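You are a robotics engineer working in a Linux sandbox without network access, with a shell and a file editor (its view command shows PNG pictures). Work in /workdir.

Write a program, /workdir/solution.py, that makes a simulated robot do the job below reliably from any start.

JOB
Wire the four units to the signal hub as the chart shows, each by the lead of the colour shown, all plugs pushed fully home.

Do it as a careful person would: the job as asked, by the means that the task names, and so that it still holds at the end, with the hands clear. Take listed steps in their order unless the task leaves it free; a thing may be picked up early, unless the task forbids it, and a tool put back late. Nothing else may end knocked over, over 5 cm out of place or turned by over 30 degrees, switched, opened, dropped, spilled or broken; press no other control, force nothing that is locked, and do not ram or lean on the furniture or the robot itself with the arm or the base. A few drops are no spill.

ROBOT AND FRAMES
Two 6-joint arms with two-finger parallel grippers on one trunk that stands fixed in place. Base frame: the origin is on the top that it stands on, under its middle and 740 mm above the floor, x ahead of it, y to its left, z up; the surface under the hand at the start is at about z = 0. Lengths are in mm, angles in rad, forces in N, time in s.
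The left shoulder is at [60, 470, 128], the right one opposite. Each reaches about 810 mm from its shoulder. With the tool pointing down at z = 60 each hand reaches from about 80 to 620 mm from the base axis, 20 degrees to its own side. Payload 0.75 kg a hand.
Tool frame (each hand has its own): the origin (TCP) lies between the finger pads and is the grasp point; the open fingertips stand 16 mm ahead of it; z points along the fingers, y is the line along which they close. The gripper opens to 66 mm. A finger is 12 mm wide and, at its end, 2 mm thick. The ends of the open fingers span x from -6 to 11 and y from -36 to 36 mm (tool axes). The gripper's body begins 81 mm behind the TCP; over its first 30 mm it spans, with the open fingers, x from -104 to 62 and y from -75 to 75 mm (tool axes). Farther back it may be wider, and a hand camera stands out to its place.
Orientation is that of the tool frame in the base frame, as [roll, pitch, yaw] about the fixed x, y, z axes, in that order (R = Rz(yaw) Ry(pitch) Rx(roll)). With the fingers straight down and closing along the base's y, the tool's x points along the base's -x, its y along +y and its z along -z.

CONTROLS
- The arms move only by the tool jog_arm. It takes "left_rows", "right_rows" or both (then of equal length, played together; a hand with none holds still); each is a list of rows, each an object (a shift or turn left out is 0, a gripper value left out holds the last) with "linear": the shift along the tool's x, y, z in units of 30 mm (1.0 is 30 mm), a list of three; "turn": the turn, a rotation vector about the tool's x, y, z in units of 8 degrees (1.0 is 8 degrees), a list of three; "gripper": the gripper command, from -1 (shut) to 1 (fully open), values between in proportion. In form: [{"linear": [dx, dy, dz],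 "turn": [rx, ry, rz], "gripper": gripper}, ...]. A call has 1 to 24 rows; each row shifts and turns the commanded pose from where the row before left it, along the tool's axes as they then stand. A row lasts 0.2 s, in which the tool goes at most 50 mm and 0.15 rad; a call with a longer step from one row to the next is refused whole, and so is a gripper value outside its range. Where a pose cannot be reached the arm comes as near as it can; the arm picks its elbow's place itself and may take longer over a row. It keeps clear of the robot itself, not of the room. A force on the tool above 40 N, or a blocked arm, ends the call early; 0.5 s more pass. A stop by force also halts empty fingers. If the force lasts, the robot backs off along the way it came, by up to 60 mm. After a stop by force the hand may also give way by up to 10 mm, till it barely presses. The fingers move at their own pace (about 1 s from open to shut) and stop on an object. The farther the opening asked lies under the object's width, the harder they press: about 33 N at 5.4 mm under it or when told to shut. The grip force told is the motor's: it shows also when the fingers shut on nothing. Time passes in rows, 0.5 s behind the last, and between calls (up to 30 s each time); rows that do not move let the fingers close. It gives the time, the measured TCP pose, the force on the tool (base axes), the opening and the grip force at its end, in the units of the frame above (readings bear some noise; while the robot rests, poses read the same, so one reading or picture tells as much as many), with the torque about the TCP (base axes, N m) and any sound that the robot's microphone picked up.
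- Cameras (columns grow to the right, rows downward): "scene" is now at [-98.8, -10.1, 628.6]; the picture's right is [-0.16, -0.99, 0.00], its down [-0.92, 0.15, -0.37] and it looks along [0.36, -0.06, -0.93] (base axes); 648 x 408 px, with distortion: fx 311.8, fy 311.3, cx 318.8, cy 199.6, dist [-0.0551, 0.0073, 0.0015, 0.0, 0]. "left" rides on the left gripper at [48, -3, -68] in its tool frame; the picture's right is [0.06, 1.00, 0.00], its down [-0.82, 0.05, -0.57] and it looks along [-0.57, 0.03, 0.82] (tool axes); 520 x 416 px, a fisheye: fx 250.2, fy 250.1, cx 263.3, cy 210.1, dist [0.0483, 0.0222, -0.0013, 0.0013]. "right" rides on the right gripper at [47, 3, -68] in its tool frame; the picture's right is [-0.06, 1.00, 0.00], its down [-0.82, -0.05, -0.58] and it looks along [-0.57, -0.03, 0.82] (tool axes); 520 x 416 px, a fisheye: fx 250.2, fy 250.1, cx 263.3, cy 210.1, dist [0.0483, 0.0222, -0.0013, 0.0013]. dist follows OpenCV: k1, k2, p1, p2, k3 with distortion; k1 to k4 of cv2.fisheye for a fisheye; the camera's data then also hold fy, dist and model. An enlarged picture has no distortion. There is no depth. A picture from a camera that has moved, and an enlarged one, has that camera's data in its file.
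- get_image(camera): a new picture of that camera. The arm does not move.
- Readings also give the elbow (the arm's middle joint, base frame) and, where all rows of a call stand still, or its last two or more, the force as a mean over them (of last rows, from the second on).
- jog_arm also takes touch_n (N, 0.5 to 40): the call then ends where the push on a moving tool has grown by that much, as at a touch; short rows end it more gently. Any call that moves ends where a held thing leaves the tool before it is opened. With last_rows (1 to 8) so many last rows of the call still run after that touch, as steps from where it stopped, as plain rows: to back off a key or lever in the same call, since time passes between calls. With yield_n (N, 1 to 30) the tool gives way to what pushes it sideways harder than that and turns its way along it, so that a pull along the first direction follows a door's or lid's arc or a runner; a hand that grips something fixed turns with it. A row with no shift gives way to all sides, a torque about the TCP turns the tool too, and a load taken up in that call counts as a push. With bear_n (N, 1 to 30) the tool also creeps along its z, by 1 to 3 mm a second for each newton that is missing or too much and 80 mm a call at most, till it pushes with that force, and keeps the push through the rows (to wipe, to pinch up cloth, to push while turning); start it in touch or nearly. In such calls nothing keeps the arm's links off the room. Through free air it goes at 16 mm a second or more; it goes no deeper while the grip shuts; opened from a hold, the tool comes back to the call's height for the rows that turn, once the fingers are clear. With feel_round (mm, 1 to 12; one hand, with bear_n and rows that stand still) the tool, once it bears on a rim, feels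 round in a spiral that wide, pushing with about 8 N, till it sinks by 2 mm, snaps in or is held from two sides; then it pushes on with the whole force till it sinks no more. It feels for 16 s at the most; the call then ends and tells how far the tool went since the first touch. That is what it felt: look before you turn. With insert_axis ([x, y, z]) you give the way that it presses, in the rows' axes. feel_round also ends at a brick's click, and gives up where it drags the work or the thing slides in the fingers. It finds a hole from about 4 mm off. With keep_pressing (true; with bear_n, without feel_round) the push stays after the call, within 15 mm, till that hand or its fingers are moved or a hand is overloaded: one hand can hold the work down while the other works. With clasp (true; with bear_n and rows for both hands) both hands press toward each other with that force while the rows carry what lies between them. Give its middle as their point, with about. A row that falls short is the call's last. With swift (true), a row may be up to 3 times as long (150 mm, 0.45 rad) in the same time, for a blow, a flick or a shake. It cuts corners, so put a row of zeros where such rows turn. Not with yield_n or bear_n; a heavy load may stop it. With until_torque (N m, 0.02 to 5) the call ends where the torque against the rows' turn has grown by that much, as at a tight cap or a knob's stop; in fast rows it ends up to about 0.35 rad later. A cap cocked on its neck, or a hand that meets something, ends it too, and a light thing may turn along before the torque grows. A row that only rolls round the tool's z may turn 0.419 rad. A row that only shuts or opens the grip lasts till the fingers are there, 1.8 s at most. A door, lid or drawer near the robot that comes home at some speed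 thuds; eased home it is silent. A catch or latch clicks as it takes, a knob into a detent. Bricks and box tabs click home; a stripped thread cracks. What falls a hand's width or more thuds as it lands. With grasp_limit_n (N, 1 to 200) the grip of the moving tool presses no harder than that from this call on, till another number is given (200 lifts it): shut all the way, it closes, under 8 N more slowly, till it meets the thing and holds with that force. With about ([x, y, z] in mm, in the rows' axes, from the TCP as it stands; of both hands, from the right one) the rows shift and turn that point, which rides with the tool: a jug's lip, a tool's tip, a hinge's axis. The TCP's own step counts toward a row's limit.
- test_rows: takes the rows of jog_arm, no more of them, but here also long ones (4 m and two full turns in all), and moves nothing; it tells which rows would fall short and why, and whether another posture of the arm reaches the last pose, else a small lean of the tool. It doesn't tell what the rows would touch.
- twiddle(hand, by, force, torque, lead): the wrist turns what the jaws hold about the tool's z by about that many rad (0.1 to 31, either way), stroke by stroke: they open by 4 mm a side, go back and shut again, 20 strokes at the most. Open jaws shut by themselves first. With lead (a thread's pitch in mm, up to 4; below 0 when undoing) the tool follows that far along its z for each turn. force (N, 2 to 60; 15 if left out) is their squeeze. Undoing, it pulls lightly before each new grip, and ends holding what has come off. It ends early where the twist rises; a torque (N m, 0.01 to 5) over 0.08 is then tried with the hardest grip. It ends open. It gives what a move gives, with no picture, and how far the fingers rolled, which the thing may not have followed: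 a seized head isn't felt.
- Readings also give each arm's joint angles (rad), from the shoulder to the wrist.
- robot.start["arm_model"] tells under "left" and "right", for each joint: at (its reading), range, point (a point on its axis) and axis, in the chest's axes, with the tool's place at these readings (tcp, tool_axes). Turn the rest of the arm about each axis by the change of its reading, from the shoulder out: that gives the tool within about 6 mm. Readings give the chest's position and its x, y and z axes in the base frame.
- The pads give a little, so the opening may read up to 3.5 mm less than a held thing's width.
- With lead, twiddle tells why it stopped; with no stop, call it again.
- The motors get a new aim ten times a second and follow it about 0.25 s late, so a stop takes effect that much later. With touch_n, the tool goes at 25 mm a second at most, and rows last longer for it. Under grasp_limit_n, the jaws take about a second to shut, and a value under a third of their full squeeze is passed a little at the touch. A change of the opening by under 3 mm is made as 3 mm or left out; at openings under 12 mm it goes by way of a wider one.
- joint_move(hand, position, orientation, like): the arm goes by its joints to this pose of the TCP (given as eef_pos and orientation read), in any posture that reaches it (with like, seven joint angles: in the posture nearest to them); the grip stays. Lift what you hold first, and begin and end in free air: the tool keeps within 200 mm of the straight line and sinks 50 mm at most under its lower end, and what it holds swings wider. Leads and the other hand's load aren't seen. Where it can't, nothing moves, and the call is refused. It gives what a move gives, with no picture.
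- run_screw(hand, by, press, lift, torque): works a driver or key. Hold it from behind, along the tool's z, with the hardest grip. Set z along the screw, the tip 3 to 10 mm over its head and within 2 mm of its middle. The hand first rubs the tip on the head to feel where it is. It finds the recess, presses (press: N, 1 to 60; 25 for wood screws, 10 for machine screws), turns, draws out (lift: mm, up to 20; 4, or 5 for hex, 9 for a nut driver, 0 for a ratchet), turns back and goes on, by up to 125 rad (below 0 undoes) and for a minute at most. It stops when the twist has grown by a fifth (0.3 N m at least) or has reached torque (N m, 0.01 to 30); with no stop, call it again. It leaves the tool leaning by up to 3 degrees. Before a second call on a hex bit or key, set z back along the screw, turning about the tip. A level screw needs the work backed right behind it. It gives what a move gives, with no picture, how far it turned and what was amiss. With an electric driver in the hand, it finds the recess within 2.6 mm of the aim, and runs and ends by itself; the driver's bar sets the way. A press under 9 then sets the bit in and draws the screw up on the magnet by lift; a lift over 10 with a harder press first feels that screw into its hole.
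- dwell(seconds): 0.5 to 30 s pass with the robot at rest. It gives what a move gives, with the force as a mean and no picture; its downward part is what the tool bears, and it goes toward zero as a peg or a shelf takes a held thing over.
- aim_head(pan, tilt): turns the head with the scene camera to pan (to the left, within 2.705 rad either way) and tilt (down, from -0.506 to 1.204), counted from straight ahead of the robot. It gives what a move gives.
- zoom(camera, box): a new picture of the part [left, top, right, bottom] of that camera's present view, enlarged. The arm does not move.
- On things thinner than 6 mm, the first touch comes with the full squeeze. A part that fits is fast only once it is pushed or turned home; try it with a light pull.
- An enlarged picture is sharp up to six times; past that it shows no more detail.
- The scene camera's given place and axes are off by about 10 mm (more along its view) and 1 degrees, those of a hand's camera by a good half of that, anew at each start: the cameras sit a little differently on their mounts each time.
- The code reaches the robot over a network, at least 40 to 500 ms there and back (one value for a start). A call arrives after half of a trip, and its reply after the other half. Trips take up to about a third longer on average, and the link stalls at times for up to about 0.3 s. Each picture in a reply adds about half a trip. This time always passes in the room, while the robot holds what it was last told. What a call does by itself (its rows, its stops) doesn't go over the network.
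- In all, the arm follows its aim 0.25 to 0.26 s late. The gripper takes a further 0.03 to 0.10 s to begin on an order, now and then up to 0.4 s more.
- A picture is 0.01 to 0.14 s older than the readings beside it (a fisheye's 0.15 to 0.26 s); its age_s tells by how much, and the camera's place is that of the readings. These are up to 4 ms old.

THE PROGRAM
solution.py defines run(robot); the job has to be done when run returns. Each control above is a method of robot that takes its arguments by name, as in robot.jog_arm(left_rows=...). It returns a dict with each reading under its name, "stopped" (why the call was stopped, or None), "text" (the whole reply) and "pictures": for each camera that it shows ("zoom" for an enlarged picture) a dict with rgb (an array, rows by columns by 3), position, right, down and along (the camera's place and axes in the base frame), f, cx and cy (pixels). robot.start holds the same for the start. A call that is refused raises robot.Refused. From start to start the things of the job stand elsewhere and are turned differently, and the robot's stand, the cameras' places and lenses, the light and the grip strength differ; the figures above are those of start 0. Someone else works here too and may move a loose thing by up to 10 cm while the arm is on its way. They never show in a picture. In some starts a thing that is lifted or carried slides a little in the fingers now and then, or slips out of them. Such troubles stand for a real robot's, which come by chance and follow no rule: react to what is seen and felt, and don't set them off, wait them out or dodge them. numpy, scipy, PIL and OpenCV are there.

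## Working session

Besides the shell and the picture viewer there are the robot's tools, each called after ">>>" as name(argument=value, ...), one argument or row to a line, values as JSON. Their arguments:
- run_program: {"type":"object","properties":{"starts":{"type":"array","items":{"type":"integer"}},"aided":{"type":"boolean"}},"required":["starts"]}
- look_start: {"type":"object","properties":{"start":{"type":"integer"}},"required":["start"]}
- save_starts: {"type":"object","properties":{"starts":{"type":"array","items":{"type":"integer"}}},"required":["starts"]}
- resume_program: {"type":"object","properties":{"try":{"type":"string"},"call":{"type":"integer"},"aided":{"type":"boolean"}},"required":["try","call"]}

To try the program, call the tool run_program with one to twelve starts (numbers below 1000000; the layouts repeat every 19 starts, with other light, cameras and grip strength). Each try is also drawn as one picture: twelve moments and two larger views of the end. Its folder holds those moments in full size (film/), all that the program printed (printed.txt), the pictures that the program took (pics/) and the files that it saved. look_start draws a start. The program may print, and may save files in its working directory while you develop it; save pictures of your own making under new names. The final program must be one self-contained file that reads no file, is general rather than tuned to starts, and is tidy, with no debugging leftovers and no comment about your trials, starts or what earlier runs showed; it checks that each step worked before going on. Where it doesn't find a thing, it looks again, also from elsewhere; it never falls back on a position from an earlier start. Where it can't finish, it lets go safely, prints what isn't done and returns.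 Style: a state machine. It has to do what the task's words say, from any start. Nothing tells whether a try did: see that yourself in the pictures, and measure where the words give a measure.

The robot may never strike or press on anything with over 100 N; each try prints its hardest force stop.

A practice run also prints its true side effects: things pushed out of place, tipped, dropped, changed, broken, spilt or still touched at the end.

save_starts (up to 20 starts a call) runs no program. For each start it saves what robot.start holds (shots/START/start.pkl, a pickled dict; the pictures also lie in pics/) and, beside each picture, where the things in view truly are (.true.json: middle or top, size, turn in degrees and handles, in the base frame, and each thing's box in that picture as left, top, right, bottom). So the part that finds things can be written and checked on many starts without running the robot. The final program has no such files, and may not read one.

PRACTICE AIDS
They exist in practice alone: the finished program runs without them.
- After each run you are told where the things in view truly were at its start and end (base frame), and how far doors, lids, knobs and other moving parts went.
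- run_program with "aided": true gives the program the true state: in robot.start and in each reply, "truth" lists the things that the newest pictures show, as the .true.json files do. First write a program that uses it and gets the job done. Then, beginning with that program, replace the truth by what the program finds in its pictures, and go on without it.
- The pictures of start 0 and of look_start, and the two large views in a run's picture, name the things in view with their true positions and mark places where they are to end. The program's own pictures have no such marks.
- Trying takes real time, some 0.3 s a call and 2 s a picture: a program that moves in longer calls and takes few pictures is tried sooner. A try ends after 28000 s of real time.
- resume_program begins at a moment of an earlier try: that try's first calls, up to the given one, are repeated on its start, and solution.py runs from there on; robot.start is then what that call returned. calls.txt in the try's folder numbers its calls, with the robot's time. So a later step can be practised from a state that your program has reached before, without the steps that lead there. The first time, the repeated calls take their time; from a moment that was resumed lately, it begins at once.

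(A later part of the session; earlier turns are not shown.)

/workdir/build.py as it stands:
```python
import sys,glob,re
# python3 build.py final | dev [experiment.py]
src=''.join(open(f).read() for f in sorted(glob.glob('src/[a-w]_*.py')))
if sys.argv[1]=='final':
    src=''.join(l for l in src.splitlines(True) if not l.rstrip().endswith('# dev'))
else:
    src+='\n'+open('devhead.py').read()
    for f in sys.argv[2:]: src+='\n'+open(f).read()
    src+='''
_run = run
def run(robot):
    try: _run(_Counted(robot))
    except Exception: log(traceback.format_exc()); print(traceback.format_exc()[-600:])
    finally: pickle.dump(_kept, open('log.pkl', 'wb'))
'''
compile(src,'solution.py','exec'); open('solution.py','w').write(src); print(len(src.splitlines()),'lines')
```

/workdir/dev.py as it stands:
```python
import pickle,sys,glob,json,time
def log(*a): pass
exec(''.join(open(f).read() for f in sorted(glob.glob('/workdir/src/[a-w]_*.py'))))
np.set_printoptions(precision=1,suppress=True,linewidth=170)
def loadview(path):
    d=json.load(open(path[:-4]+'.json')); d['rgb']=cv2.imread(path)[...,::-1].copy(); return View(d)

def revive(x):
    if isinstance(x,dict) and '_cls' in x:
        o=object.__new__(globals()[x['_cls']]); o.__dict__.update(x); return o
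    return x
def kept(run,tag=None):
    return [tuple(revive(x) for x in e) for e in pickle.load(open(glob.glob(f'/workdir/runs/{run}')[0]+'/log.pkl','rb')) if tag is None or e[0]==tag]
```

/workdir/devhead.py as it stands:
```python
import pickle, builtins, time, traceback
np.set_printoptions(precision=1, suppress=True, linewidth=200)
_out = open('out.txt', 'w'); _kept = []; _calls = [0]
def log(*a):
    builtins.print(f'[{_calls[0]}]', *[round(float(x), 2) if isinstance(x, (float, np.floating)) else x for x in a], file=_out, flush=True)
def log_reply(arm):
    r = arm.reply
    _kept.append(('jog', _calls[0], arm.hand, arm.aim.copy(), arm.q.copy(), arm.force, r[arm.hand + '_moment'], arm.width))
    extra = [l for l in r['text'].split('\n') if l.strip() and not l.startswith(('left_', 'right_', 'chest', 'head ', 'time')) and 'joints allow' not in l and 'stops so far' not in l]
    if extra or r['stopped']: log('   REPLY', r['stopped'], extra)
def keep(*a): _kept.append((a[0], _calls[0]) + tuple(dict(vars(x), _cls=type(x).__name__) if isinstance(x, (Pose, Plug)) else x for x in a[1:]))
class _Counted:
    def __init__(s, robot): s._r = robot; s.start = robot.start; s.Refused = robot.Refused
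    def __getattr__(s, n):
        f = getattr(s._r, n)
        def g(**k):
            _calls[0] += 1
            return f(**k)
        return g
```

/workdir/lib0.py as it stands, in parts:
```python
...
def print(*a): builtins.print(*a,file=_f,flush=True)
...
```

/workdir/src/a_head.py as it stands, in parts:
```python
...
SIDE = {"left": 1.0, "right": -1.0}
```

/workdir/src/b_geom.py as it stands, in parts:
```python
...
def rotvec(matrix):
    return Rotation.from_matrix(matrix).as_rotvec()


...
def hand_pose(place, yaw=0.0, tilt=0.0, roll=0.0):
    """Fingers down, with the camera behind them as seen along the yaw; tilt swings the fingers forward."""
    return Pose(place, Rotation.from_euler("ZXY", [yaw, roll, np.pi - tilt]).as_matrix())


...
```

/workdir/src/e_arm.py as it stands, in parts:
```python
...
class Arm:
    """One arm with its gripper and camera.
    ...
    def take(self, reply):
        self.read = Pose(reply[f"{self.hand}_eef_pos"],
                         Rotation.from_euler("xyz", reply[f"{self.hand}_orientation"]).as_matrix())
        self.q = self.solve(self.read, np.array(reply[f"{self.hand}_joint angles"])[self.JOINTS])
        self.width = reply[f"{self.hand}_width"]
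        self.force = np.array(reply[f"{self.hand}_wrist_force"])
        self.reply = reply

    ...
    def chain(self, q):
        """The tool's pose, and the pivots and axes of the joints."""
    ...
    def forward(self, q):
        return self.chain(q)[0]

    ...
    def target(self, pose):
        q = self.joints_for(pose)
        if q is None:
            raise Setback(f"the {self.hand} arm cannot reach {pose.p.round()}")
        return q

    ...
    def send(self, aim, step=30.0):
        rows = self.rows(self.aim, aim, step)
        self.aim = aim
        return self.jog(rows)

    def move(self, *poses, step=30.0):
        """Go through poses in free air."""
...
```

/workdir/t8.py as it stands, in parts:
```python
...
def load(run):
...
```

```bash
cd /workdir && cat t9.py | head -30; cat > t10.py <<'EOF'
exec(open('dev.py').read())
class R: pass
r=R(); r.start=pickle.load(open('shots/4/start.pkl','rb'))
arms={h:Arm(r,h) for h in SIDE}
np.set_printoptions(precision=2,suppress=True,linewidth=170)
for e in kept('017_start4','jog'):
    if 187<=e[1]<=195 or 160<=e[1]<=170 or 391<=e[1]<=399:
        a=arms[e[2]]; tool,piv,ax=a.chain(e[4]); tau=-(np.cross(ax,tool.p-piv)@e[5]/1e3+ax@np.array(e[6]))
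        print(e[1],'lead',(e[3]-e[4])*1e3,'tau',tau,'dq',(e[4]-last)*1e3 if 'last' in globals() else '')
        last=e[4]
EOF
python3 t10.py
```

```text
exec(open('t8.py').read().split("if __name__")[0])
for run,fig in(('014_start0',[322.3,9.8,0,334.2,204.7,-205.3,-335.8]),('014_start2',[385,1.3,0,331.8,203.9,-206.2,-338.3]),('014_start15',[409.5,18.1,0,334.9,205,-205,-335.2])):
    arms,D=load(run); C=Calibration(arms,Rig(*fig))
    for a in arms:
        for v,q,f in D[a]['views']:
            a.q=q; known=len(C.sightings[a])>0
            i,r=sight_sockets(v.placed(a.camera),C.rig.sockets,0.1 if known else 0.25)
            if len(i)>=(1 if known else 4): C.sightings[a].append((q,i,r)); C.fit()
        C.tips[a]=fingertip_rays(D[a]['fing'],66)@a.lens.R; C.fit()
    print(run,C.rig.figures,np.degrees(C.rig.yaw).round(2))
    for a in arms: print('  ',a.offsets*1e3,a.mount.p,rotvec(a.mount.R)*1e3,[(len(m),round(float(np.abs(m).max())*1e3,1)) for m in C.misses(a)])
160 lead [-4.18 -3.07 -2.69  5.97 -9.06  0.78] tau [-0.09 -2.21 -3.92 -0.22 -2.6  -0.  ] dq 
161 lead [-4.62  3.35 -1.61  5.84 -1.82 -4.56] tau [ 0.35 -1.68 -4.45 -0.13 -3.07  0.01] dq [ -4.27   6.29 -12.05   4.87   5.9   -0.69]
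162 lead [-3.53  5.17 -4.51  4.15 -4.12  1.42] tau [ 0.21 -1.64 -4.23 -0.09 -2.89  0.01] dq [ -6.41   4.26  -8.31   2.44   2.54 -13.57]
163 lead [-20.37  -0.4   -0.46  -6.86 -15.35  -9.08] tau [-1.1  -0.66 -3.96 -0.71 -3.39 -0.15] dq [ -3.66  11.23 -21.18   0.86  10.96   8.45]
164 lead [-24.96   4.25  -9.09  -5.88 -12.72 -16.62] tau [-0.74 -1.38 -6.14 -0.55 -4.84 -0.14] dq [-0.06  1.44 -2.66 -0.14  1.5   1.77]
165 lead [-33.1    1.6  -10.18 -10.87  -5.09  -4.18] tau [-2.59 -2.78 -5.61 -1.53 -3.89 -0.08] dq [ -7.35   2.28  -1.98  -4.61 -10.99 -12.83]
166 lead [-41.53   6.03 -18.08  -9.49  -9.98 -17.72] tau [-1.85 -2.18 -6.85 -1.14 -5.18 -0.17] dq [ -0.24   7.47 -14.3    0.4   13.15   2.61]
167 lead [-56.34   1.8  -12.74 -20.71 -19.78 -17.3 ] tau [-3.32 -1.64 -7.11 -1.64 -5.71 -0.2 ] dq [-0.98  4.27 -9.22  1.65  6.67 -1.19]
168 lead [-71.94   0.99 -15.03 -30.31 -23.66 -17.73] tau [-4.27 -1.79 -7.62 -2.39 -6.16 -0.3 ] dq [-0.54  1.29 -2.4   0.11  1.01 -0.73]
169 lead [-88.45  -2.97 -12.13 -37.9  -33.39 -20.32] tau [-5.39  0.52 -4.81 -2.53 -4.92 -0.27] dq [ 0.69  4.04 -6.86 -1.92  6.63  1.8 ]
170 lead [-102.46   -4.32  -13.78  -45.15  -35.34  -17.87] tau [-6.13 -2.1  -9.02 -3.13 -7.3  -0.25] dq [-1.36  0.77 -1.05 -2.45 -1.6  -2.68]
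187 lead [ 2.06  2.35  1.58  3.54 -6.16 -5.12] tau [ 0.1  -0.62 -2.93 -0.29 -1.98  0.02] dq [  94.44 -111.37  238.79 -200.17 -148.29  233.07]
188 lead [-20.28   4.05  -3.67  -6.59 -12.1   -7.35] tau [-0.93 -0.86 -5.01 -0.92 -3.56 -0.02] dq [ 0.41  3.71 -7.97  2.57  5.82 -6.74]
189 lead [-35.34   2.2   -4.04 -15.85 -15.29 -11.01] tau [-2.61  1.72 -0.8  -1.1  -1.45 -0.1 ] dq [ 0.24  1.03 -1.51 -0.1   0.9   3.86]
190 lead [-50.33   1.55  -5.86 -25.31 -17.51  -9.93] tau [-3.71 -0.82 -4.78 -2.15 -3.26 -0.17] dq [ 0.03 -0.02 -0.31  0.16 -0.01 -1.08]
191 lead [-64.85   0.1   -6.96 -35.18 -18.2   -7.31] tau [-5.02  1.75 -0.84 -1.99 -1.42 -0.19] dq [-0.44  0.77 -1.03  0.57 -1.54 -2.61]
192 lead [-81.28  -0.69  -9.04 -41.86 -21.37  -9.72] tau [-6.28 -0.44 -3.47 -2.93 -2.38 -0.22] dq [ 0.9   0.55 -0.87 -2.45  1.1   1.76]
193 lead [-96.15  -0.89 -11.99 -51.32 -22.46  -7.8 ] tau [-7.41  0.77 -2.08 -3.07 -1.87 -0.19] dq [-0.11 -0.47  0.85  0.16 -1.07 -1.92]
194 lead [-111.68   -1.58  -14.24  -58.41  -24.21   -6.45] tau [-7.04 -2.93 -7.98 -3.97 -4.79 -0.19] dq [ 0.56  0.    0.13 -2.18 -0.45 -1.34]
195 lead [-126.72   -2.32  -15.85  -67.93  -26.05   -4.37] tau [-9.5   0.58 -3.5  -4.04 -2.83 -0.24] dq [-0.12  0.22 -0.76  0.32 -0.22 -2.29]
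391 lead [-4.05 11.62 -5.64 -4.83 -0.81  4.21] tau [-0.09  0.51 -1.13 -0.16 -0.83  0.01] dq [-145.51 -468.17  865.74 -288.35 -427.29  235.11]
392 lead [-23.23  12.27 -15.64  -7.43  -4.14  -5.05] tau [-0.85 -0.03 -4.23 -0.97 -1.81 -0.01] dq [ 0.32  4.09 -2.36 -1.07  0.49 -2.65]
393 lead [-33.86   7.79 -14.83 -17.53 -10.23  -3.26] tau [-1.74 -0.88 -5.08 -1.36 -2.02  0.03] dq [ 0.74  3.91 -5.12  3.82  5.33 -2.67]
394 lead [-43.57   7.89 -19.34 -24.23  -8.73  -6.24] tau [-2.04 -0.89 -6.12 -1.85 -2.27 -0.11] dq [ 0.2  -0.9   0.59  0.16 -2.29  2.6 ]
395 lead [-52.69   6.07 -22.22 -30.45  -7.49 -10.8 ] tau [-3.17 -0.2  -4.98 -2.16 -1.86 -0.26] dq [ 0.16  0.68 -0.51 -0.32 -1.78  4.9 ]
396 lead [-62.62   3.58 -23.86 -37.51 -11.13  -3.61] tau [-3.82 -1.97 -7.57 -2.44 -2.26 -0.01] dq [ 0.45  1.63 -2.2   0.68  3.01 -7.45]
397 lead [-71.76   3.39 -28.72 -44.02  -9.08  -1.14] tau [-4.71 -2.14 -8.89 -2.99 -2.58 -0.02] dq [-0.36 -0.62  0.98 -0.06 -2.82 -2.81]
398 lead [-81.73   2.19 -32.02 -48.87 -10.54  -3.74] tau [-4.94 -2.48 -9.36 -3.44 -2.56 -0.19] dq [ 0.75  0.19 -0.32 -1.54  0.89  2.64]
399 lead [-91.83  -0.5  -33.85 -53.64 -12.79 -10.24] tau [-5.77 -2.2  -9.82 -3.89 -3.02 -0.28] dq [ 0.86  1.73 -1.78 -1.77  1.71  6.5 ]
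```

```bash
cd /workdir && cat > t10.py <<'EOF'
exec(open('dev.py').read())
import re
class R: pass
np.set_printoptions(precision=2,suppress=True,linewidth=170)
for run in ('015_start2','016_start2','017_start2','017_start4'):
    r=R(); r.start=pickle.load(open(f'shots/{run.split("start")[1]}/start.pkl','rb'))
    arms={h:Arm(r,h) for h in SIDE}
    calls={int(m[1]) for l in open(f'runs/{run}/out.txt') if (m:=re.match(r'\[(\d+)\] push',l))}
    for h in SIDE:
        L=[];T=[]
        for e in kept(run,'jog'):
            if e[1] in calls and e[2]==h and np.abs(e[3]-e[4]).max()>0:
                a=arms[h]; tool,piv,ax=a.chain(e[4]); T.append(-(np.cross(ax,tool.p-piv)@e[5]/1e3)); L.append(e[3]-e[4])
        L=np.array(L);T=np.array(T)
        if len(L)>5:
            print(run,h,len(L),[ '%d(%.2f|%.1f)'%(*(c:=np.polyfit(L[:,j],T[:,j],1)),np.std(T[:,j]-np.polyval(c,L[:,j]))) for j in range(5)])
EOF
python3 t10.py; python3 - <<'EOF'
import pickle
s=pickle.load(open('/workdir/shots/4/start.pkl','rb'))
print(s.keys()); print(s['text'][:200]); print(s['arm_model']['left'].keys())
EOF
```

```text
016_start2 left 16 ['67(0.43|0.2)', '181(-2.62|0.4)', '355(2.11|0.8)', '45(-0.44|0.2)', '115(-2.25|0.6)']
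016_start2 right 15 ['64(0.54|0.4)', '358(-3.71|0.7)', '271(-0.45|1.0)', '59(-0.19|0.3)', '125(-1.76|0.5)']
017_start2 left 42 ['71(0.44|0.4)', '120(-1.99|1.2)', '273(-0.75|1.3)', '65(-0.02|0.3)', '119(-1.99|1.0)']
017_start2 right 20 ['59(0.15|0.3)', '313(-3.15|1.1)', '226(-2.50|1.3)', '58(-0.33|0.3)', '110(-2.13|0.8)']
017_start4 left 50 ['49(-0.36|1.1)', '174(-2.25|1.2)', '120(-5.40|2.5)', '34(-0.60|0.5)', '51(-3.19|1.3)']
017_start4 right 76 ['65(0.27|0.9)', '40(-1.13|1.2)', '150(-2.85|2.6)', '19(-1.04|0.8)', '76(-1.82|1.3)']
dict_keys(['stopped', 'text', 'time', 'left_eef_pos', 'left_orientation', 'left_wrist_force', 'left_moment', 'left_width', 'left_grasp_force', 'left_joint angles', 'left_elbow', 'right_eef_pos', 'right_orientation', 'right_wrist_force', 'right_moment', 'right_width', 'right_grasp_force', 'right_joint angles', 'right_elbow', 'chest position', 'chest axes', 'head pan, tilt', 'pictures', 'arm_model'])
time: 0.0
left_eef_pos: [320.0, 148.5, 234.7]
left_orientation: [3.129, -0.011, 3.136]
left_wrist_force: [-0.4, -0.1, 0.8]
left_moment: [0.0, 0.0, 0.01]
left_width: 66.0
left_grasp_force: 0.1
left_joi
dict_keys(['at', 'range', 'point', 'axis', 'slides', 'tcp', 'tool_axes'])
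```

```bash
cd /workdir && cat > t10.py <<'EOF'
exec(open('dev.py').read())
import re,os
class R: pass
np.set_printoptions(precision=2,suppress=True,linewidth=170)
for d in sorted(glob.glob('runs/0*')):
    run=d[5:]
    if not os.path.exists(d+'/log.pkl'): continue
    r=R(); r.start=pickle.load(open(f'shots/{run.split("start")[1]}/start.pkl','rb'))
    arms={h:Arm(r,h) for h in SIDE}
    try: J=kept(run,'jog')
    except Exception as ex: print(run,'x'); continue
    for h in SIDE:
        L=[];T=[]
        for e in J:
            if len(e)==8 and e[2]==h and np.abs(e[3]-e[4])[0]>0.012:
                a=arms[h]; tool,piv,ax=a.chain(e[4]); T.append(-(np.cross(ax,tool.p-piv)@e[5]/1e3)); L.append(e[3]-e[4])
        L=np.array(L);T=np.array(T)
        if len(L)>3:
            print(run,h,len(L),[ '%d(%.2f|%.1f)'%(*(c:=np.polyfit(L[:,j],T[:,j],1)),np.std(T[:,j]-np.polyval(c,L[:,j]))) for j in range(5)])
EOF
python3 t10.py; grep -n "125\|STIFF" x2.py a*.py exp_*.py | cut -c1-200 | head
```

```text
014_start0 x
014_start15 x
014_start2 x
016_start2 left 19 ['49(-0.38|0.5)', '148(-2.15|1.0)', '348(2.11|1.2)', '48(-0.26|0.3)', '144(-1.46|1.1)']
016_start2 right 16 ['46(-0.54|0.5)', '324(-3.02|1.5)', '305(1.12|1.8)', '73(0.37|0.4)', '136(-1.46|0.8)']
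017_start2 left 47 ['25(-1.43|1.9)', '1(-1.85|1.5)', '17(-4.75|3.7)', '52(-0.19|0.7)', '70(-2.09|1.7)']
017_start2 right 43 ['43(-0.77|0.5)', '127(-1.81|1.6)', '296(1.82|3.1)', '77(0.55|0.5)', '139(-1.49|0.9)']
017_start4 left 83 ['42(-0.67|0.9)', '152(-1.68|1.4)', '166(-3.35|3.4)', '44(-0.15|0.6)', '128(-1.36|1.5)']
017_start4 right 86 ['37(-0.96|1.6)', '34(-0.97|1.1)', '152(-2.41|2.8)', '19(-0.84|0.9)', '64(-1.61|1.5)']
```

```bash
cd /workdir && python3 show.py 017_start4 socket 132 144 154 | head; python3 - <<'EOF'
exec(open('/workdir/dev.py').read())
e=[e for e in kept('017_start4','socket') if e[1] in (144,)][0]
im=cv2.imread('/workdir/tmp/m.png'); print(im.shape,e[2].rgb.shape)
raw=np.clip(e[2].rgb[...,::-1]*1.6,0,255).astype(np.uint8)
s=im.shape[1]/2/raw.shape[1]
raw=cv2.resize(raw,None,fx=s,fy=s,interpolation=cv2.INTER_CUBIC)[:450]
out=np.zeros((im.shape[0]+raw.shape[0],im.shape[1],3),np.uint8); out[:im.shape[0]]=im; out[im.shape[0]:,:raw.shape[1]]=raw
cv2.imwrite('/workdir/tmp/m.png',out)
EOF
```

```text
    socket 41 41 3.81
    socket 22 22 3.72
(433, 1300, 3) (520, 520, 3)
```

View /workdir/tmp/m.png

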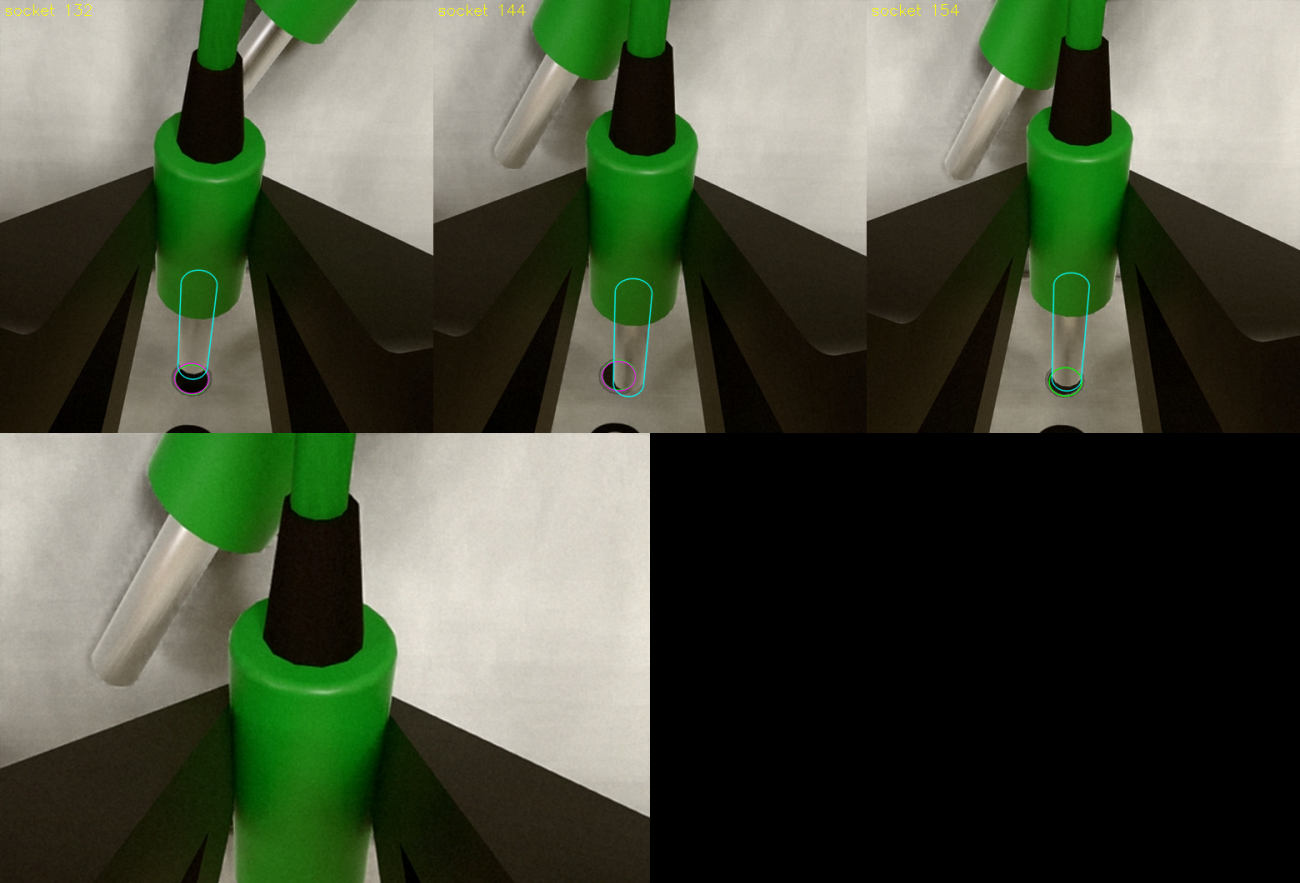

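```bash
cd /workdir && cat > t10.py <<'EOF'
exec(open('dev.py').read())
np.set_printoptions(precision=1,suppress=True,linewidth=170,formatter={'float':lambda x:'%5.1f'%x})
lo,hi=int(sys.argv[2]),int(sys.argv[3])
last=None
for e in kept(sys.argv[1],'jog'):
    if lo<=e[1]<=hi and last is not None:
        print(e[1],'da',(e[3]-last[3])*1e3,'dq',(e[4]-last[4])*1e3,'lead',(e[3]-e[4])*1e3)
    last=e
EOF
python3 t10.py 017_start4 122 147;echo; python3 t10.py 017_start4 575 612
```

```text
122 da [-82.1  94.5 -51.9  10.8 -62.7 -59.4] dq [-79.0  94.8 -62.8  11.6 -56.0 -56.8] lead [ -2.1   2.2   6.2   0.6  -8.1   4.5]
123 da [-14.5  24.2 -15.1   0.8 -18.8 -12.5] dq [-16.7  28.9 -14.3   0.4 -13.4 -11.9] lead [  0.0  -2.5   5.4   0.9 -13.5   4.0]
124 da [  3.1 -29.1  10.4   0.4  -5.4   7.0] dq [  0.8  -1.6   2.7  -2.0 -13.6   5.6] lead [  2.4 -30.1  13.0   3.3  -5.3   5.3]
125 da [  1.4  -7.9   7.6   2.4  15.5   1.3] dq [  0.8  -9.3   5.2   2.8  14.6   6.2] lead [  2.9 -28.7  15.5   2.9  -4.4   0.4]
128 da [-22.1  49.3 -44.6  11.4   9.8 -35.5] dq [-15.3  13.4 -15.9   4.3   2.2 -24.6] lead [ -3.9   7.2 -13.2  10.0   3.1 -10.4]
129 da [ -2.9   0.2  -8.2   8.0   1.1  -7.4] dq [ -0.3   3.1 -14.1   6.1   3.7  -7.7] lead [ -6.5   4.3  -7.3  11.9   0.5 -10.2]
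130 da [ -2.6 -29.6  17.2   1.9  -5.1   0.2] dq [ -5.8  -0.2  -0.7  10.1   2.5 -11.6] lead [ -3.3 -25.1  10.6   3.7  -7.1   1.7]
133 da [ -1.8  34.6  -0.6 -15.3  -7.1   6.4] dq [ -3.3   5.6   2.4  -9.8  -5.8   6.7] lead [ -1.9   3.9   7.7  -1.8  -8.4   1.4]
134 da [  1.7 -29.5 -15.7  -1.8  -0.3   1.4] dq [ -0.1   0.1  -0.5  -6.4  -4.3   0.5] lead [ -0.1 -25.7  -7.5   2.7  -4.4   2.3]
135 da [  1.7  -3.2  -2.5   4.5  10.4   0.9] dq [  0.4  -5.8  -2.6   0.7   2.2   2.5] lead [  1.2 -23.1  -7.5   6.5   3.8   0.7]
136 da [  1.4  32.7   0.0   3.8   1.8  -1.5] dq [ -0.4   1.5  -0.4   4.6   2.0  -2.8] lead [  3.0   8.0  -7.1   5.7   3.7   2.0]
137 da [ -7.4   5.9  -8.4   0.5   1.9 -10.4] dq [  0.1   8.7  -4.8  -1.0   4.4  -2.2] lead [ -4.5   5.2 -10.6   7.2   1.2  -6.2]
138 da [ -8.7   3.9 -12.5   2.7  -0.3  -9.8] dq [ -9.2   4.3 -13.5   7.5   4.8 -17.1] lead [ -4.0   4.8  -9.6   2.4  -3.9   1.2]
139 da [ -4.6   5.0  -8.1  -5.9  -2.8   0.7] dq [  0.3   5.9 -12.3   1.9   5.3  13.1] lead [ -8.9   3.9  -5.4  -5.5 -12.0 -11.1]
140 da [-10.0   5.1  -5.2  -4.2  -5.8 -19.0] dq [  0.7   5.9  -4.3  -0.9   0.8  -4.3] lead [-19.5   3.1  -6.4  -8.7 -18.5 -25.8]
141 da [ 36.5 -54.8  55.8  -9.8 -17.6  45.3] dq [ 15.0 -21.4  35.8 -20.6 -29.5  12.9] lead [  2.0 -30.2  13.6   2.1  -6.7   6.6]
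142 da [  1.0  -7.8   9.6  10.8  20.5   6.6] dq [  1.7 -11.3  15.1   2.5  10.2  13.2] lead [  1.3 -26.7   8.1  10.5   3.7   0.1]
145 da [-36.0  60.8 -77.6  94.4  48.2 -98.7] dq [-34.0  27.7 -59.3  98.2  45.8 -94.0] lead [ -0.7   6.4 -10.1   6.7   6.0  -4.7]
146 da [  0.3  -0.6  -5.1 -10.6   1.8  -1.7] dq [ -0.3   6.9 -18.3  -2.1  13.0 -10.5] lead [ -0.1  -1.1   3.0  -1.9  -5.3   4.2]
147 da [ -5.4 -23.8   4.4  -0.9  -8.3   2.5] dq [ -4.5   0.4  -2.0  -3.0  -4.5   3.1] lead [ -1.0 -25.3   9.4   0.2  -9.0   3.6]

575 da [ -0.4  -1.5  12.1  -4.4  12.5   1.9] dq [ -2.1   0.8  11.8   3.5   9.2  -5.0] lead [ -2.8   1.3  20.3  -5.8  -1.5   0.1]
578 da [ -4.4   8.5 -32.8  -4.8  -7.5  -5.9] dq [ -2.7   6.5 -26.9  -3.8   5.5  -6.3] lead [ -4.4   3.3  14.3  -6.8 -14.5   0.4]
579 da [ -2.6 -24.5  19.3  -0.3  -9.4   3.4] dq [ -3.4  -0.3   6.4  -2.8  -9.2   0.2] lead [ -3.6 -20.9  27.3  -4.3 -14.7   3.7]
580 da [  0.8  -3.4  13.0   8.8  -0.2   3.3] dq [ -2.7  -3.5  12.9   7.1  -7.1   2.6] lead [ -0.1 -20.8  27.4  -2.6  -7.7   4.4]
581 da [ -3.3  32.2 -39.5  -2.9  17.3 -14.2] dq [  0.1   9.4 -25.8  -1.9  18.0  -3.5] lead [ -3.5   2.0  13.7  -3.6  -8.5  -6.3]
582 da [ -8.4  -0.7  11.3   0.7  -9.8 -10.7] dq [ -1.6   0.6   0.2   1.4  -3.7 -12.5] lead [-10.3   0.7  24.8  -4.3 -14.6  -4.5]
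583 da [-12.6   9.5   3.7   1.1  -5.4  -5.7] dq [ -2.1   4.1   7.5   1.2 -14.7  -2.3] lead [-20.8   6.1  21.1  -4.4  -5.4  -8.0]
584 da [-16.3   4.5 -37.4   1.7  17.5 -10.9] dq [ -1.4   9.9 -16.8  12.5  19.2 -10.6] lead [-35.6   0.7   0.5 -15.2  -7.1  -8.3]
585 da [ 52.1 -46.9  46.8 -19.8 -12.6  46.5] dq [ 11.5 -22.5  17.5 -27.3  -4.0  32.8] lead [  5.0 -23.7  29.9  -7.8 -15.8   5.4]
586 da [  4.0  -6.3  25.9  17.2  -8.7   5.4] dq [  3.6  -9.9  31.8  10.3 -19.6   9.4] lead [  5.3 -20.2  23.9  -0.9  -5.0   1.5]
589 da [-13.0  35.4 -43.5  -3.2  19.0 -17.6] dq [ -4.7  11.1 -26.9  -0.1  16.6  -8.0] lead [ -2.9   4.1   7.4  -4.0  -2.5  -8.2]
590 da [ -1.9 -24.5  12.4  -0.4  -4.5  -5.2] dq [ -4.7   1.3  -2.9   2.5   4.1 -15.7] lead [ -0.1 -21.8  22.7  -6.9 -11.2   2.4]
591 da [  3.9  -4.2  15.3  -2.9  -8.7  10.6] dq [ -0.4  -0.2   4.9  -0.5  -6.4   1.2] lead [  4.2 -25.8  33.0  -9.3 -13.4  11.8]
592 da [  3.2  -4.1  10.4  -2.4  -2.2   9.3] dq [  2.9  -6.4  15.7  -3.0  -8.1  11.9] lead [  4.4 -23.5  27.7  -8.8  -7.6   9.2]
593 da [-11.1  37.2 -45.3  13.0  16.1 -22.2] dq [ -2.0  11.7 -29.7   2.8  15.2  -6.9] lead [ -4.6   1.9  12.1   1.4  -6.7  -6.2]
594 da [ -9.5  -0.7   9.8   1.2  -8.1 -10.6] dq [ -2.4   0.9  -1.0   1.9  -4.8  -1.6] lead [-11.7   0.4  22.9   0.7 -10.0 -15.2]
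595 da [-12.9   9.5   3.4   1.0  -2.5 -16.4] dq [ -4.3   7.0   1.7   9.0  -7.7 -26.8] lead [-20.2   2.9  24.6  -7.3  -4.7  -4.8]
596 da [-14.3   0.3 -35.5  -6.2  12.8   7.7] dq [ -1.7   5.4 -11.7   8.8  16.6   2.9] lead [-32.8  -2.2   0.8 -22.4  -8.5  -0.0]
597 da [ 51.5 -42.8  46.8 -24.0 -14.0  38.5] dq [ 11.8 -21.8  19.3 -36.6 -14.0  29.7] lead [  7.0 -23.2  28.4  -9.8  -8.5   8.8]
598 da [  6.0  -5.8  24.4  24.4   0.0   8.8] dq [ 11.3  -6.9  26.8  10.5   0.3  20.8] lead [  1.7 -22.1  26.0   4.1  -8.8  -3.2]
599 da [ -8.0   1.1 -33.4   2.1  -0.3 -12.0] dq [ -5.0  -0.5 -20.7  10.3   0.7 -18.9] lead [ -1.3 -20.5  13.3  -4.1  -9.8   3.7]
600 da [ -0.3   1.6  18.3  -8.2  -1.0   6.9] dq [ -0.4  -0.4   3.3  -2.2   0.3   8.4] lead [ -1.2 -18.5  28.3 -10.0 -11.1   2.2]
601 da [  0.1  27.5  15.0  -6.0  -1.3  -1.5] dq [ -0.1   3.7  22.1 -10.9  -5.3   2.6] lead [ -0.9   5.3  21.1  -5.1  -7.1  -1.8]
604 da [ -6.5   1.7 -41.6  13.1  13.3 -13.2] dq [ -5.1   1.3 -27.9   7.0  11.6 -13.9] lead [ -2.4   5.7   7.4   1.0  -5.3  -1.1]
605 da [ -1.4   3.6  12.4  -1.0  -7.3   1.9] dq [ -2.2   2.0   0.3   6.0  -5.5  -4.9] lead [ -1.6   7.3  19.5  -6.0  -7.1   5.7]
606 da [  0.8   0.3  12.1  -7.0  -1.8   6.8] dq [ -1.2   1.2  14.0  -4.9  -4.7   2.4] lead [  0.5   6.4  17.6  -8.1  -4.2  10.1]
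607 da [  2.6  -0.9  -1.9  -2.1   9.1   4.4] dq [  1.1   0.5   1.6  -5.7   7.6  13.6] lead [  1.9   5.1  14.1  -4.5  -2.7   0.9]
608 da [  0.9  -1.4 -22.6  10.1  -4.7 -13.1] dq [ -0.3   0.2 -14.3   6.9   1.3  -8.5] lead [  3.1   3.5   5.8  -1.3  -8.8  -3.7]
609 da [  1.2  -1.6  10.8  -3.3  -6.0  -0.7] dq [  0.9   0.4  -0.9  -1.6  -9.0   1.5] lead [  3.4   1.6  17.6  -2.9  -5.8  -5.9]
610 da [  0.3  -1.9  11.8  -1.7  10.8  -2.2] dq [  0.3   0.7   4.2  -1.5  10.4  -4.9] lead [  3.4  -1.1  25.1  -3.1  -5.4  -3.3]
611 da [  0.0 -19.1   7.5  -0.2  -7.4   5.9] dq [ -0.0  -0.5  10.6  -0.4  -5.5   7.0] lead [  3.4 -19.8  21.9  -2.9  -7.4  -4.3]
612 da [-10.3  28.8 -37.3   1.9  -1.3 -11.8] dq [ -3.3   8.9 -25.7   1.8  -1.0 -10.2] lead [ -3.5   0.2  10.4  -2.8  -7.7  -6.0]
```

```bash
cd /workdir && ls runs/017_start4 | head; sed -n '140,143p' runs/017_start4/calls.txt | cut -c1-300; cat x2.py | head -40; cat > x3.py <<'EOF'
def run(robot):
    arm = Arm(robot, 'left'); other = Arm(robot, 'right')
    other.move(hand_pose([230.0, -430.0, 280.0]), step=40.0)
    rec = []
    def note():
        r = arm.reply; rec.append((arm.aim.copy(), arm.q.copy(), np.array(r['left_joint angles']), np.array(r['left_eef_pos']), np.array(r['left_orientation']), np.array(r['left_elbow']), arm.force))
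    P = lambda x: hand_pose([x, -20.0, 120.0], 0.0, np.radians(22))
    arm.move(P(290)); note()
    for x in np.arange(290, 330, 1.0):
        arm.send(arm.target(P(x))); note()
    for k in range(4):
        arm.take(robot.dwell(seconds=1.0)); note()
    for x in np.arange(330, 290, -1.0):
        arm.send(arm.target(P(x))); note()
    pickle.dump(rec, open('rec.pkl', 'wb'))
    print(arm.reply['text'][:600])
EOF
python3 build.py dev x3.py
```

```text
calls.txt
film
film.png
log.pkl
out.txt
pics
printed.txt
solution.py
140 148.3 s jog_arm
141 149.3 s jog_arm
142 150.2 s jog_arm
143 151.4 s dwell
OPEN=28.0
def lying(arm,guess):
    view=arm.look(guess.surface(-40,46,18)); plug=fit_plug(view,guess); keep('lying',view,guess)
    log('lying',plug.centre,np.degrees(yaw_of(plug.axis)),np.degrees(plug.axis[2]),boot_behind(view,plug),'was',guess.centre); return plug
def heldplug(arm,held,extra=None):
    guess=held.carried(arm.pose); pts=guess.surface(-24,50,12)
    view=arm.look(pts if extra is None else np.vstack([pts,extra])); plug=fit_plug(view,guess,True); keep("held",view,guess)
    if plug is None: log('no fit'); return view,held
    held=plug.carried(arm.pose.inverse()); log('held',held.centre,held.tip); return view,held
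def pick(job,arm,plug):
    hold=holding_pose(plug)
    arm.grip(OPEN)
    arm.move(hold.shifted(130*UP-15*plug.axis),hold.shifted(45*UP-15*plug.axis))
    plug=lying(arm,plug); arm.settle(holding_pose(plug).shifted(20*UP),2.0)
    plug=lying(arm,plug); hold=holding_pose(plug); arm.settle(hold.shifted(8*UP),1.5); arm.settle(hold,[2,2,1.0],tries=4)
    arm.grip(0.0); log('grip',arm.width)
    arm.move(hold.shifted(60*UP))
    return heldplug(arm,plug.carried(hold.inverse()))[1]
def insert(job,arm,held,k):
    rig=job.rig; n=rig.inward; S=rig.sockets[k]
    at=lambda d,up=0: pose_putting(held,S+d*n+up*UP,n)
    rel=lambda: (arm.pose.point(held.tip)-S)@rig.R
    arm.move(at(-70,45),at(-25,5))
    for d,tol in((-16,1.5),(-6,1.0)):
        arm.settle(at(d),tol,held.tip)
        view,held=heldplug(arm,held,ring(S,n,9)); keep('socket',view,S,n,held.carried(arm.pose))
        c,r=fit_socket(view,S,n,held.carried(arm.pose)); log('socket moved',(c-S)@rig.R,r); S=c
    arm.settle(at(-2),[1.0,0.6,0.6],held.tip,10)
    for d in(1,4,7,10):
        arm.step_to(at(d),0.03); log('step',d,rel(),arm.force,(arm.aim-arm.q)*1e3)
    lead=arm.aim-arm.q
    if rel()[0]<3:
        view,held=heldplug(arm,held,ring(S,n,9)); keep('miss',view,S,n,held.carried(arm.pose)); return
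    F=0
    for i in range(16):
        d=rel()[0]
        arm.send(arm.target(at(min(d+4,31)))+lead+arm.give(F*n,arm.pose.point(held.centre)),3.0); log('push',F,rel(),arm.force,np.degrees(rotvec(arm.pose.R@at(0).R.T)))
        if rel()[0]-d<1.5: F+=4
        if F>32 or arm.reply['stopped']: break
    heldplug(arm,held)
1378 lines
```

>>> run_program(
  starts=[4],
)

```text
start 4: the program ran to its end; ended at 82 s after 86 calls; force stops 0; side effects: none; picture: runs/018_start4/film.png
truly, at the start (base frame, mm): yellow jack lead middle [217.0, -237.0, 3.0]; yellow jack plug middle [178.0, -81.0, 8.0], turned 17.0 degrees; yellow jack plug middle [221.0, -76.0, 8.0], turned 12.0 degrees; red jack lead middle [201.0, 268.0, 3.0]; red jack plug middle [145.0, 116.0, 8.0], turned 164.0 degrees; red jack plug middle [188.0, 107.0, 8.0], turned -8.0 degrees; blue jack lead middle [346.0, -210.0, 3.0]; blue jack plug middle [278.0, -68.0, 8.0], turned -158.0 degrees; blue jack plug middle [318.0, -50.0, 8.0], turned -166.0 degrees; green jack lead middle [311.0, 272.0, 3.0]; green jack plug middle [297.0, 112.0, 8.0], turned 171.0 degrees; green jack plug middle [342.0, 114.0, 8.0], turned 6.0 degrees; wiring chart middle [596.0, 15.0, 133.0], turned -89.0 degrees
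truly, at the end (base frame, mm): yellow jack lead middle [217.0, -237.0, 3.0]; yellow jack plug middle [178.0, -81.0, 8.0], turned 17.0 degrees; yellow jack plug middle [221.0, -76.0, 8.0], turned 12.0 degrees; red jack lead middle [201.0, 268.0, 3.0]; red jack plug middle [145.0, 116.0, 8.0], turned 164.0 degrees; red jack plug middle [188.0, 107.0, 8.0], turned -8.0 degrees; blue jack lead middle [346.0, -210.0, 3.0]; blue jack plug middle [278.0, -68.0, 8.0], turned -158.0 degrees; blue jack plug middle [318.0, -50.0, 8.0], turned -166.0 degrees; green jack lead middle [311.0, 272.0, 3.0]; green jack plug middle [297.0, 112.0, 8.0], turned 171.0 degrees; green jack plug middle [342.0, 114.0, 8.0], turned 6.0 degrees; wiring chart middle [596.0, 15.0, 133.0], turned -89.0 degrees
time: 82.0
left_eef_pos: [293.4, -20.7, 110.0]
left_orientation: [3.121, 0.379, 3.133]
left_wrist_force: [4.4, -13.4, -1.1]
left_moment: [-0.05, 0.11, -0.04]
left_width: 66.0
left_grasp_force: 0.1
left_joint angles: [1.258, 0.62, 0.0, 1.094, -0.375, 1.342, 1.323]
left_elbow: [128.2, 258.1, 338.0]
right_eef_pos: [228.8, -430.5, 278.2]
right_orientation: [3.128, 0.004, 3.138]
right_wrist_force: [-0.6, -0.7, -0.9]
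right_moment: [-0.02, 0.03, -0.03]
right_width: 66.0
right_grasp_force: 0.1
right_joint angles: [0.215, -0.599, 0.0, 1.939, 0.014, 1.796, 0.222]
right_elbow: [-56.9, -496.0, 408.8]
left
```

```bash
cd /workdir && cat > t11.py <<'EOF'
exec(open('dev.py').read())
np.set_printoptions(precision=1,suppress=True,linewidth=200,formatter={'float':lambda x:'%5.1f'%x})
class R: pass
r=R(); r.start=pickle.load(open('shots/4/start.pkl','rb')); a=Arm(r,'left')
rec=pickle.load(open('runs/018_start4/rec.pkl','rb'))
D=[]
for k,(aim,q,j,p,o,el,f) in enumerate(rec):
    j=j[a.JOINTS]; fk=a.forward(j); R_=Rotation.from_euler('xyz',o).as_matrix()
    D.append(np.r_[p-fk.p,rotvec(R_@fk.R.T)*1e3])
    if 14<=k<=62: print(k,'lead_raw',(aim-j)*1e3,'pose-fk',D[-1],'err',p-a.forward(aim).p,'F',f)
print(np.std(D,0),np.mean(D,0))
EOF
python3 t11.py
```

```text
14 lead_raw [ -3.9   0.4   0.5   5.3  -2.2  -2.6] pose-fk [ -0.4  -0.2  -0.2  -0.4   1.7   0.3] err [ -1.5  -0.6   0.5] F [ -4.6  14.4  -2.5]
15 lead_raw [ -5.7   1.8  -0.9   5.6  -1.9  -4.7] pose-fk [ -0.2   0.1  -0.4   0.5   2.0   0.3] err [ -2.2  -0.5   0.6] F [ -3.5   9.4  -1.1]
16 lead_raw [ -4.6   1.1  -3.3   5.9  -1.7  -3.8] pose-fk [  0.4   0.1   0.7  -0.7   1.4   0.9] err [ -1.1   0.3   0.6] F [ -3.2   9.9  -1.5]
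17 lead_raw [ -6.4   2.5  -5.7   6.2  -1.3  -5.9] pose-fk [  0.5   0.1   0.7  -0.7   1.4   0.9] err [ -2.0   0.3   0.6] F [ -2.6   9.8  -1.6]
18 lead_raw [ -4.2   3.9  -8.2   6.4  -1.0  -6.0] pose-fk [ -0.0  -0.3   0.5  -1.4   1.4  -1.3] err [ -1.6   0.9   0.4] F [ -2.3   8.7  -1.9]
19 lead_raw [ -5.0   5.3  -8.6   6.7  -0.7  -5.2] pose-fk [ -0.2   0.0  -0.3   0.3   2.0   0.9] err [ -2.1   1.0   0.3] F [ -4.8  13.2  -1.5]
20 lead_raw [ -6.8   6.8 -11.1   7.0  -0.4  -7.3] pose-fk [  0.4   0.2  -0.1   0.3   2.0   0.9] err [ -2.5   1.2   0.5] F [ -5.2  13.2  -1.7]
21 lead_raw [ -2.6   6.2 -11.6   5.3  -0.0  -3.4] pose-fk [ -0.3   0.1   0.4  -1.4   0.1   0.2] err [ -1.5   2.1   0.4] F [ -5.3  14.8  -2.1]
22 lead_raw [ -4.5   4.6  -9.1   5.6   0.3  -4.5] pose-fk [ -0.0   0.1   0.2   0.2   0.8  -0.9] err [ -1.9   1.1   0.2] F [ -5.0  13.7  -2.5]
23 lead_raw [ -3.3   4.1  -9.6   5.8   0.7  -2.6] pose-fk [  0.1   0.3   0.3  -1.4   0.7  -0.2] err [ -1.1   1.6  -0.2] F [ -4.9  14.9  -2.3]
24 lead_raw [ -5.1   5.5 -12.2   6.1   1.0  -4.8] pose-fk [  0.2   0.1   0.3  -1.4   0.7   1.8] err [ -2.0   1.4  -0.2] F [ -4.9  13.2  -2.6]
25 lead_raw [ -2.9   3.0  -5.7   5.4  -0.6  -3.9] pose-fk [ -0.3  -0.1   0.3  -0.2  -1.1  -0.6] err [ -1.2   0.7   0.4] F [ -4.2   9.1  -1.2]
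26 lead_raw [ -3.7   3.5  -8.3   5.7  -0.2  -4.0] pose-fk [ -0.2  -0.3  -0.2   0.0   0.6  -1.0] err [ -1.6   0.8  -0.6] F [ -5.2  14.9  -2.2]
27 lead_raw [ -5.5   5.0 -10.0   6.0   0.2  -6.1] pose-fk [ -0.1  -0.1  -0.4   0.9   0.9  -1.0] err [ -2.5   0.8  -0.5] F [ -6.0  12.2  -2.2]
28 lead_raw [ -5.3   0.5  -3.6   6.3   0.6  -4.2] pose-fk [ -0.1  -0.1  -0.4   0.4   1.9  -0.0] err [ -1.8  -0.5  -0.8] F [ -5.1  15.1  -2.9]
29 lead_raw [ -5.0   1.0  -6.2   6.6   1.1  -6.4] pose-fk [ -0.6  -0.5   0.3  -0.5   1.6  -0.0] err [ -2.3  -0.4  -0.7] F [ -3.9   8.4  -0.7]
30 lead_raw [ -4.8   0.5  -4.9   6.9   1.5  -5.5] pose-fk [ -0.2   0.1  -0.0   0.2   2.3   0.7] err [ -1.7  -0.1  -0.8] F [ -4.7  10.8  -1.4]
31 lead_raw [ -6.6   2.1  -7.6   7.2   1.9  -7.6] pose-fk [ -0.1  -0.0  -0.0   0.2   2.3   0.7] err [ -2.6  -0.2  -0.8] F [ -4.3  11.0  -1.2]
32 lead_raw [ -5.4   1.6  -5.3   5.5   2.4  -5.8] pose-fk [ -0.1   0.4  -0.3   2.2   1.5   1.2] err [ -2.1  -0.1  -0.7] F [ -5.8  13.9  -3.0]
33 lead_raw [ -7.2   1.2  -8.1   5.8   2.9  -7.9] pose-fk [  0.3   0.5   0.9  -1.5   0.8   0.5] err [ -2.7  -0.0  -0.6] F [ -3.1   9.7  -1.3]
34 lead_raw [ -6.0   2.7 -10.8   6.1   3.3  -5.0] pose-fk [  0.4  -0.0   0.7  -1.6   0.7   0.9] err [ -2.1   0.3  -0.8] F [ -6.0  13.4  -2.8]
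35 lead_raw [ -5.7   3.3  -8.6   6.4   1.8  -5.2] pose-fk [ -0.4  -0.4   0.4  -2.2   1.6  -0.8] err [ -2.7  -0.2  -0.1] F [ -5.5  15.3  -3.6]
36 lead_raw [ -5.5   4.9  -9.4   6.7   2.3  -6.3] pose-fk [  0.1   0.5  -0.5   1.1   2.3   0.9] err [ -2.0   0.8  -0.3] F [ -5.4  13.7  -2.2]
37 lead_raw [ -5.3   4.5  -5.2   5.0  -0.2  -4.4] pose-fk [ -0.3   0.2  -0.2   0.5   1.3  -1.4] err [ -2.4   0.1   0.9] F [ -5.8  15.3  -2.9]
38 lead_raw [ -4.1   6.1  -8.1   5.3   0.3  -4.6] pose-fk [ -0.0  -0.0  -0.5   1.6   1.3   0.2] err [ -1.7   0.7   0.6] F [ -4.7  11.6  -0.7]
39 lead_raw [ -5.8   5.8 -11.0   5.6   0.9  -6.7] pose-fk [  0.1  -0.0   0.6  -2.1   0.6  -0.6] err [ -2.6   0.7   0.6] F [ -5.1  10.7  -1.3]
40 lead_raw [ -3.6   4.4 -10.9   5.9   1.4  -5.9] pose-fk [ -0.1  -0.1  -0.0   0.5   0.6  -0.3] err [ -1.6   1.1  -0.7] F [ -6.5  14.9  -3.1]
41 lead_raw [ -3.6   4.4  -8.9   5.9   1.4  -5.9] pose-fk [ -0.2   0.1  -0.6   0.5   1.3  -1.0] err [ -1.5   0.9  -0.6] F [ -5.7  13.3  -1.3]
42 lead_raw [ -3.6   4.4  -8.9   5.9   1.4  -5.9] pose-fk [ -0.1  -0.1  -0.5   0.5   1.3  -1.0] err [ -1.4   0.7  -0.5] F [ -3.9  11.3  -1.9]
43 lead_raw [ -3.6   2.4  -6.9   5.9   1.4  -5.9] pose-fk [ -0.1   0.1  -0.1   0.5   1.3  -1.0] err [ -1.3   0.6  -0.6] F [ -2.9   3.4   0.2]
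44 lead_raw [ -3.6   2.4  -6.9   5.9   1.4  -5.9] pose-fk [ -0.1   0.1  -0.2   0.5   1.3  -1.0] err [ -1.3   0.6  -0.7] F [ -1.9   4.4  -0.3]
45 lead_raw [ -4.4   4.1  -9.8   6.3   2.0  -6.0] pose-fk [ -0.1  -0.0  -0.1  -0.3   1.3  -0.2] err [ -1.8   0.7  -0.6] F [ -2.7   7.0  -0.7]
46 lead_raw [ -2.6   2.4  -6.9   3.9   1.4  -3.9] pose-fk [  0.3   0.1  -0.0   0.4  -0.6  -0.4] err [ -0.7   0.7  -0.6] F [ -4.7  11.5  -1.0]
47 lead_raw [ -0.8   0.8  -4.0   3.6   0.9  -1.7] pose-fk [  0.3  -0.0  -0.0   0.4  -0.6  -0.4] err [  0.3   0.6  -0.6] F [  0.6  -0.9   1.6]
48 lead_raw [  0.9  -0.9  -1.1   3.3   0.3   0.4] pose-fk [  0.3  -0.0  -0.1   0.4  -0.6  -0.4] err [  1.3   0.6  -0.7] F [  0.7   0.3   1.3]
49 lead_raw [  2.7  -2.5   1.8   3.0  -0.2   2.6] pose-fk [  0.3  -0.0  -0.3   0.4  -0.6  -0.4] err [  2.3   0.6  -0.9] F [  1.9  -2.7   2.1]
50 lead_raw [  3.5  -4.1   4.6   2.7  -0.7   2.7] pose-fk [ -0.4  -0.1  -0.5   1.2  -0.6  -1.2] err [  2.1   0.2  -1.1] F [  2.0  -4.5   2.1]
51 lead_raw [  1.3  -5.7   7.4   2.4  -1.2   2.8] pose-fk [  0.2   0.5  -0.4   1.9  -0.6   0.9] err [  1.7  -0.2  -1.0] F [  2.9  -5.2   2.1]
52 lead_raw [  1.0  -7.3   6.2   2.1  -1.7   2.0] pose-fk [ -0.0   0.2  -0.2   1.2  -1.0  -1.1] err [  1.2  -0.3  -2.1] F [  1.3  -3.4   1.0]
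53 lead_raw [  2.8  -8.8   6.9   1.8  -2.1   4.1] pose-fk [  0.1   0.1  -0.3   0.3  -1.7   1.3] err [  2.2  -0.0  -2.8] F [  3.1 -10.1   2.7]
54 lead_raw [  3.6 -10.4   4.7   1.5  -2.6   2.2] pose-fk [ -0.3  -0.6   0.5  -1.1  -1.5  -2.7] err [  1.9   0.1  -3.7] F [  4.0 -11.2   2.2]
55 lead_raw [  1.4 -11.9   2.4   1.2  -1.1   1.4] pose-fk [  0.5   0.5  -0.1   0.9  -0.7   0.7] err [  1.5   0.8  -5.8] F [  4.9 -12.4   2.4]
56 lead_raw [  3.2 -13.5   5.1   0.9  -1.5   3.5] pose-fk [  0.0   0.2  -0.1   0.9  -0.7   0.7] err [  2.0   0.5  -5.8] F [  4.0  -9.7   1.6]
57 lead_raw [  3.0 -15.0   5.8   2.6  -1.9   1.6] pose-fk [ -0.2  -0.4   0.3  -2.1   0.5  -1.5] err [  2.0  -0.1  -5.9] F [  3.8  -9.8   3.0]
58 lead_raw [ -0.3 -16.5   8.4   2.3  -1.4   0.8] pose-fk [  0.4   0.1   0.2  -0.1   0.9   1.1] err [  1.2  -1.1  -6.0] F [  3.5 -11.7   3.1]
59 lead_raw [  1.5 -18.0   8.0   2.0  -1.8   0.9] pose-fk [ -0.3  -0.1   0.5  -0.3  -0.2  -0.0] err [  1.2  -0.7  -6.7] F [  4.9 -12.2   1.7]
60 lead_raw [  2.3 -17.5   5.7   1.7  -2.2   1.0] pose-fk [ -0.4  -0.1  -0.6   2.3   1.8  -1.0] err [  1.3  -0.0  -8.3] F [  5.9 -14.8   2.2]
61 lead_raw [  2.1 -19.0   8.3   1.4  -2.6   2.1] pose-fk [ -0.4   0.3  -0.5   0.8   1.8  -0.7] err [  1.3  -0.1  -8.2] F [  5.1 -14.5   1.1]
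62 lead_raw [  1.9 -20.5   6.8   1.1  -3.0   2.2] pose-fk [ -0.3   0.1  -0.4  -0.3   0.5   0.2] err [  1.1   0.1  -9.4] F [  5.9 -14.5   1.5]
[  0.3   0.3   0.4   1.1   1.0   1.0] [ -0.1   0.0   0.0  -0.1   0.5   0.0]
```

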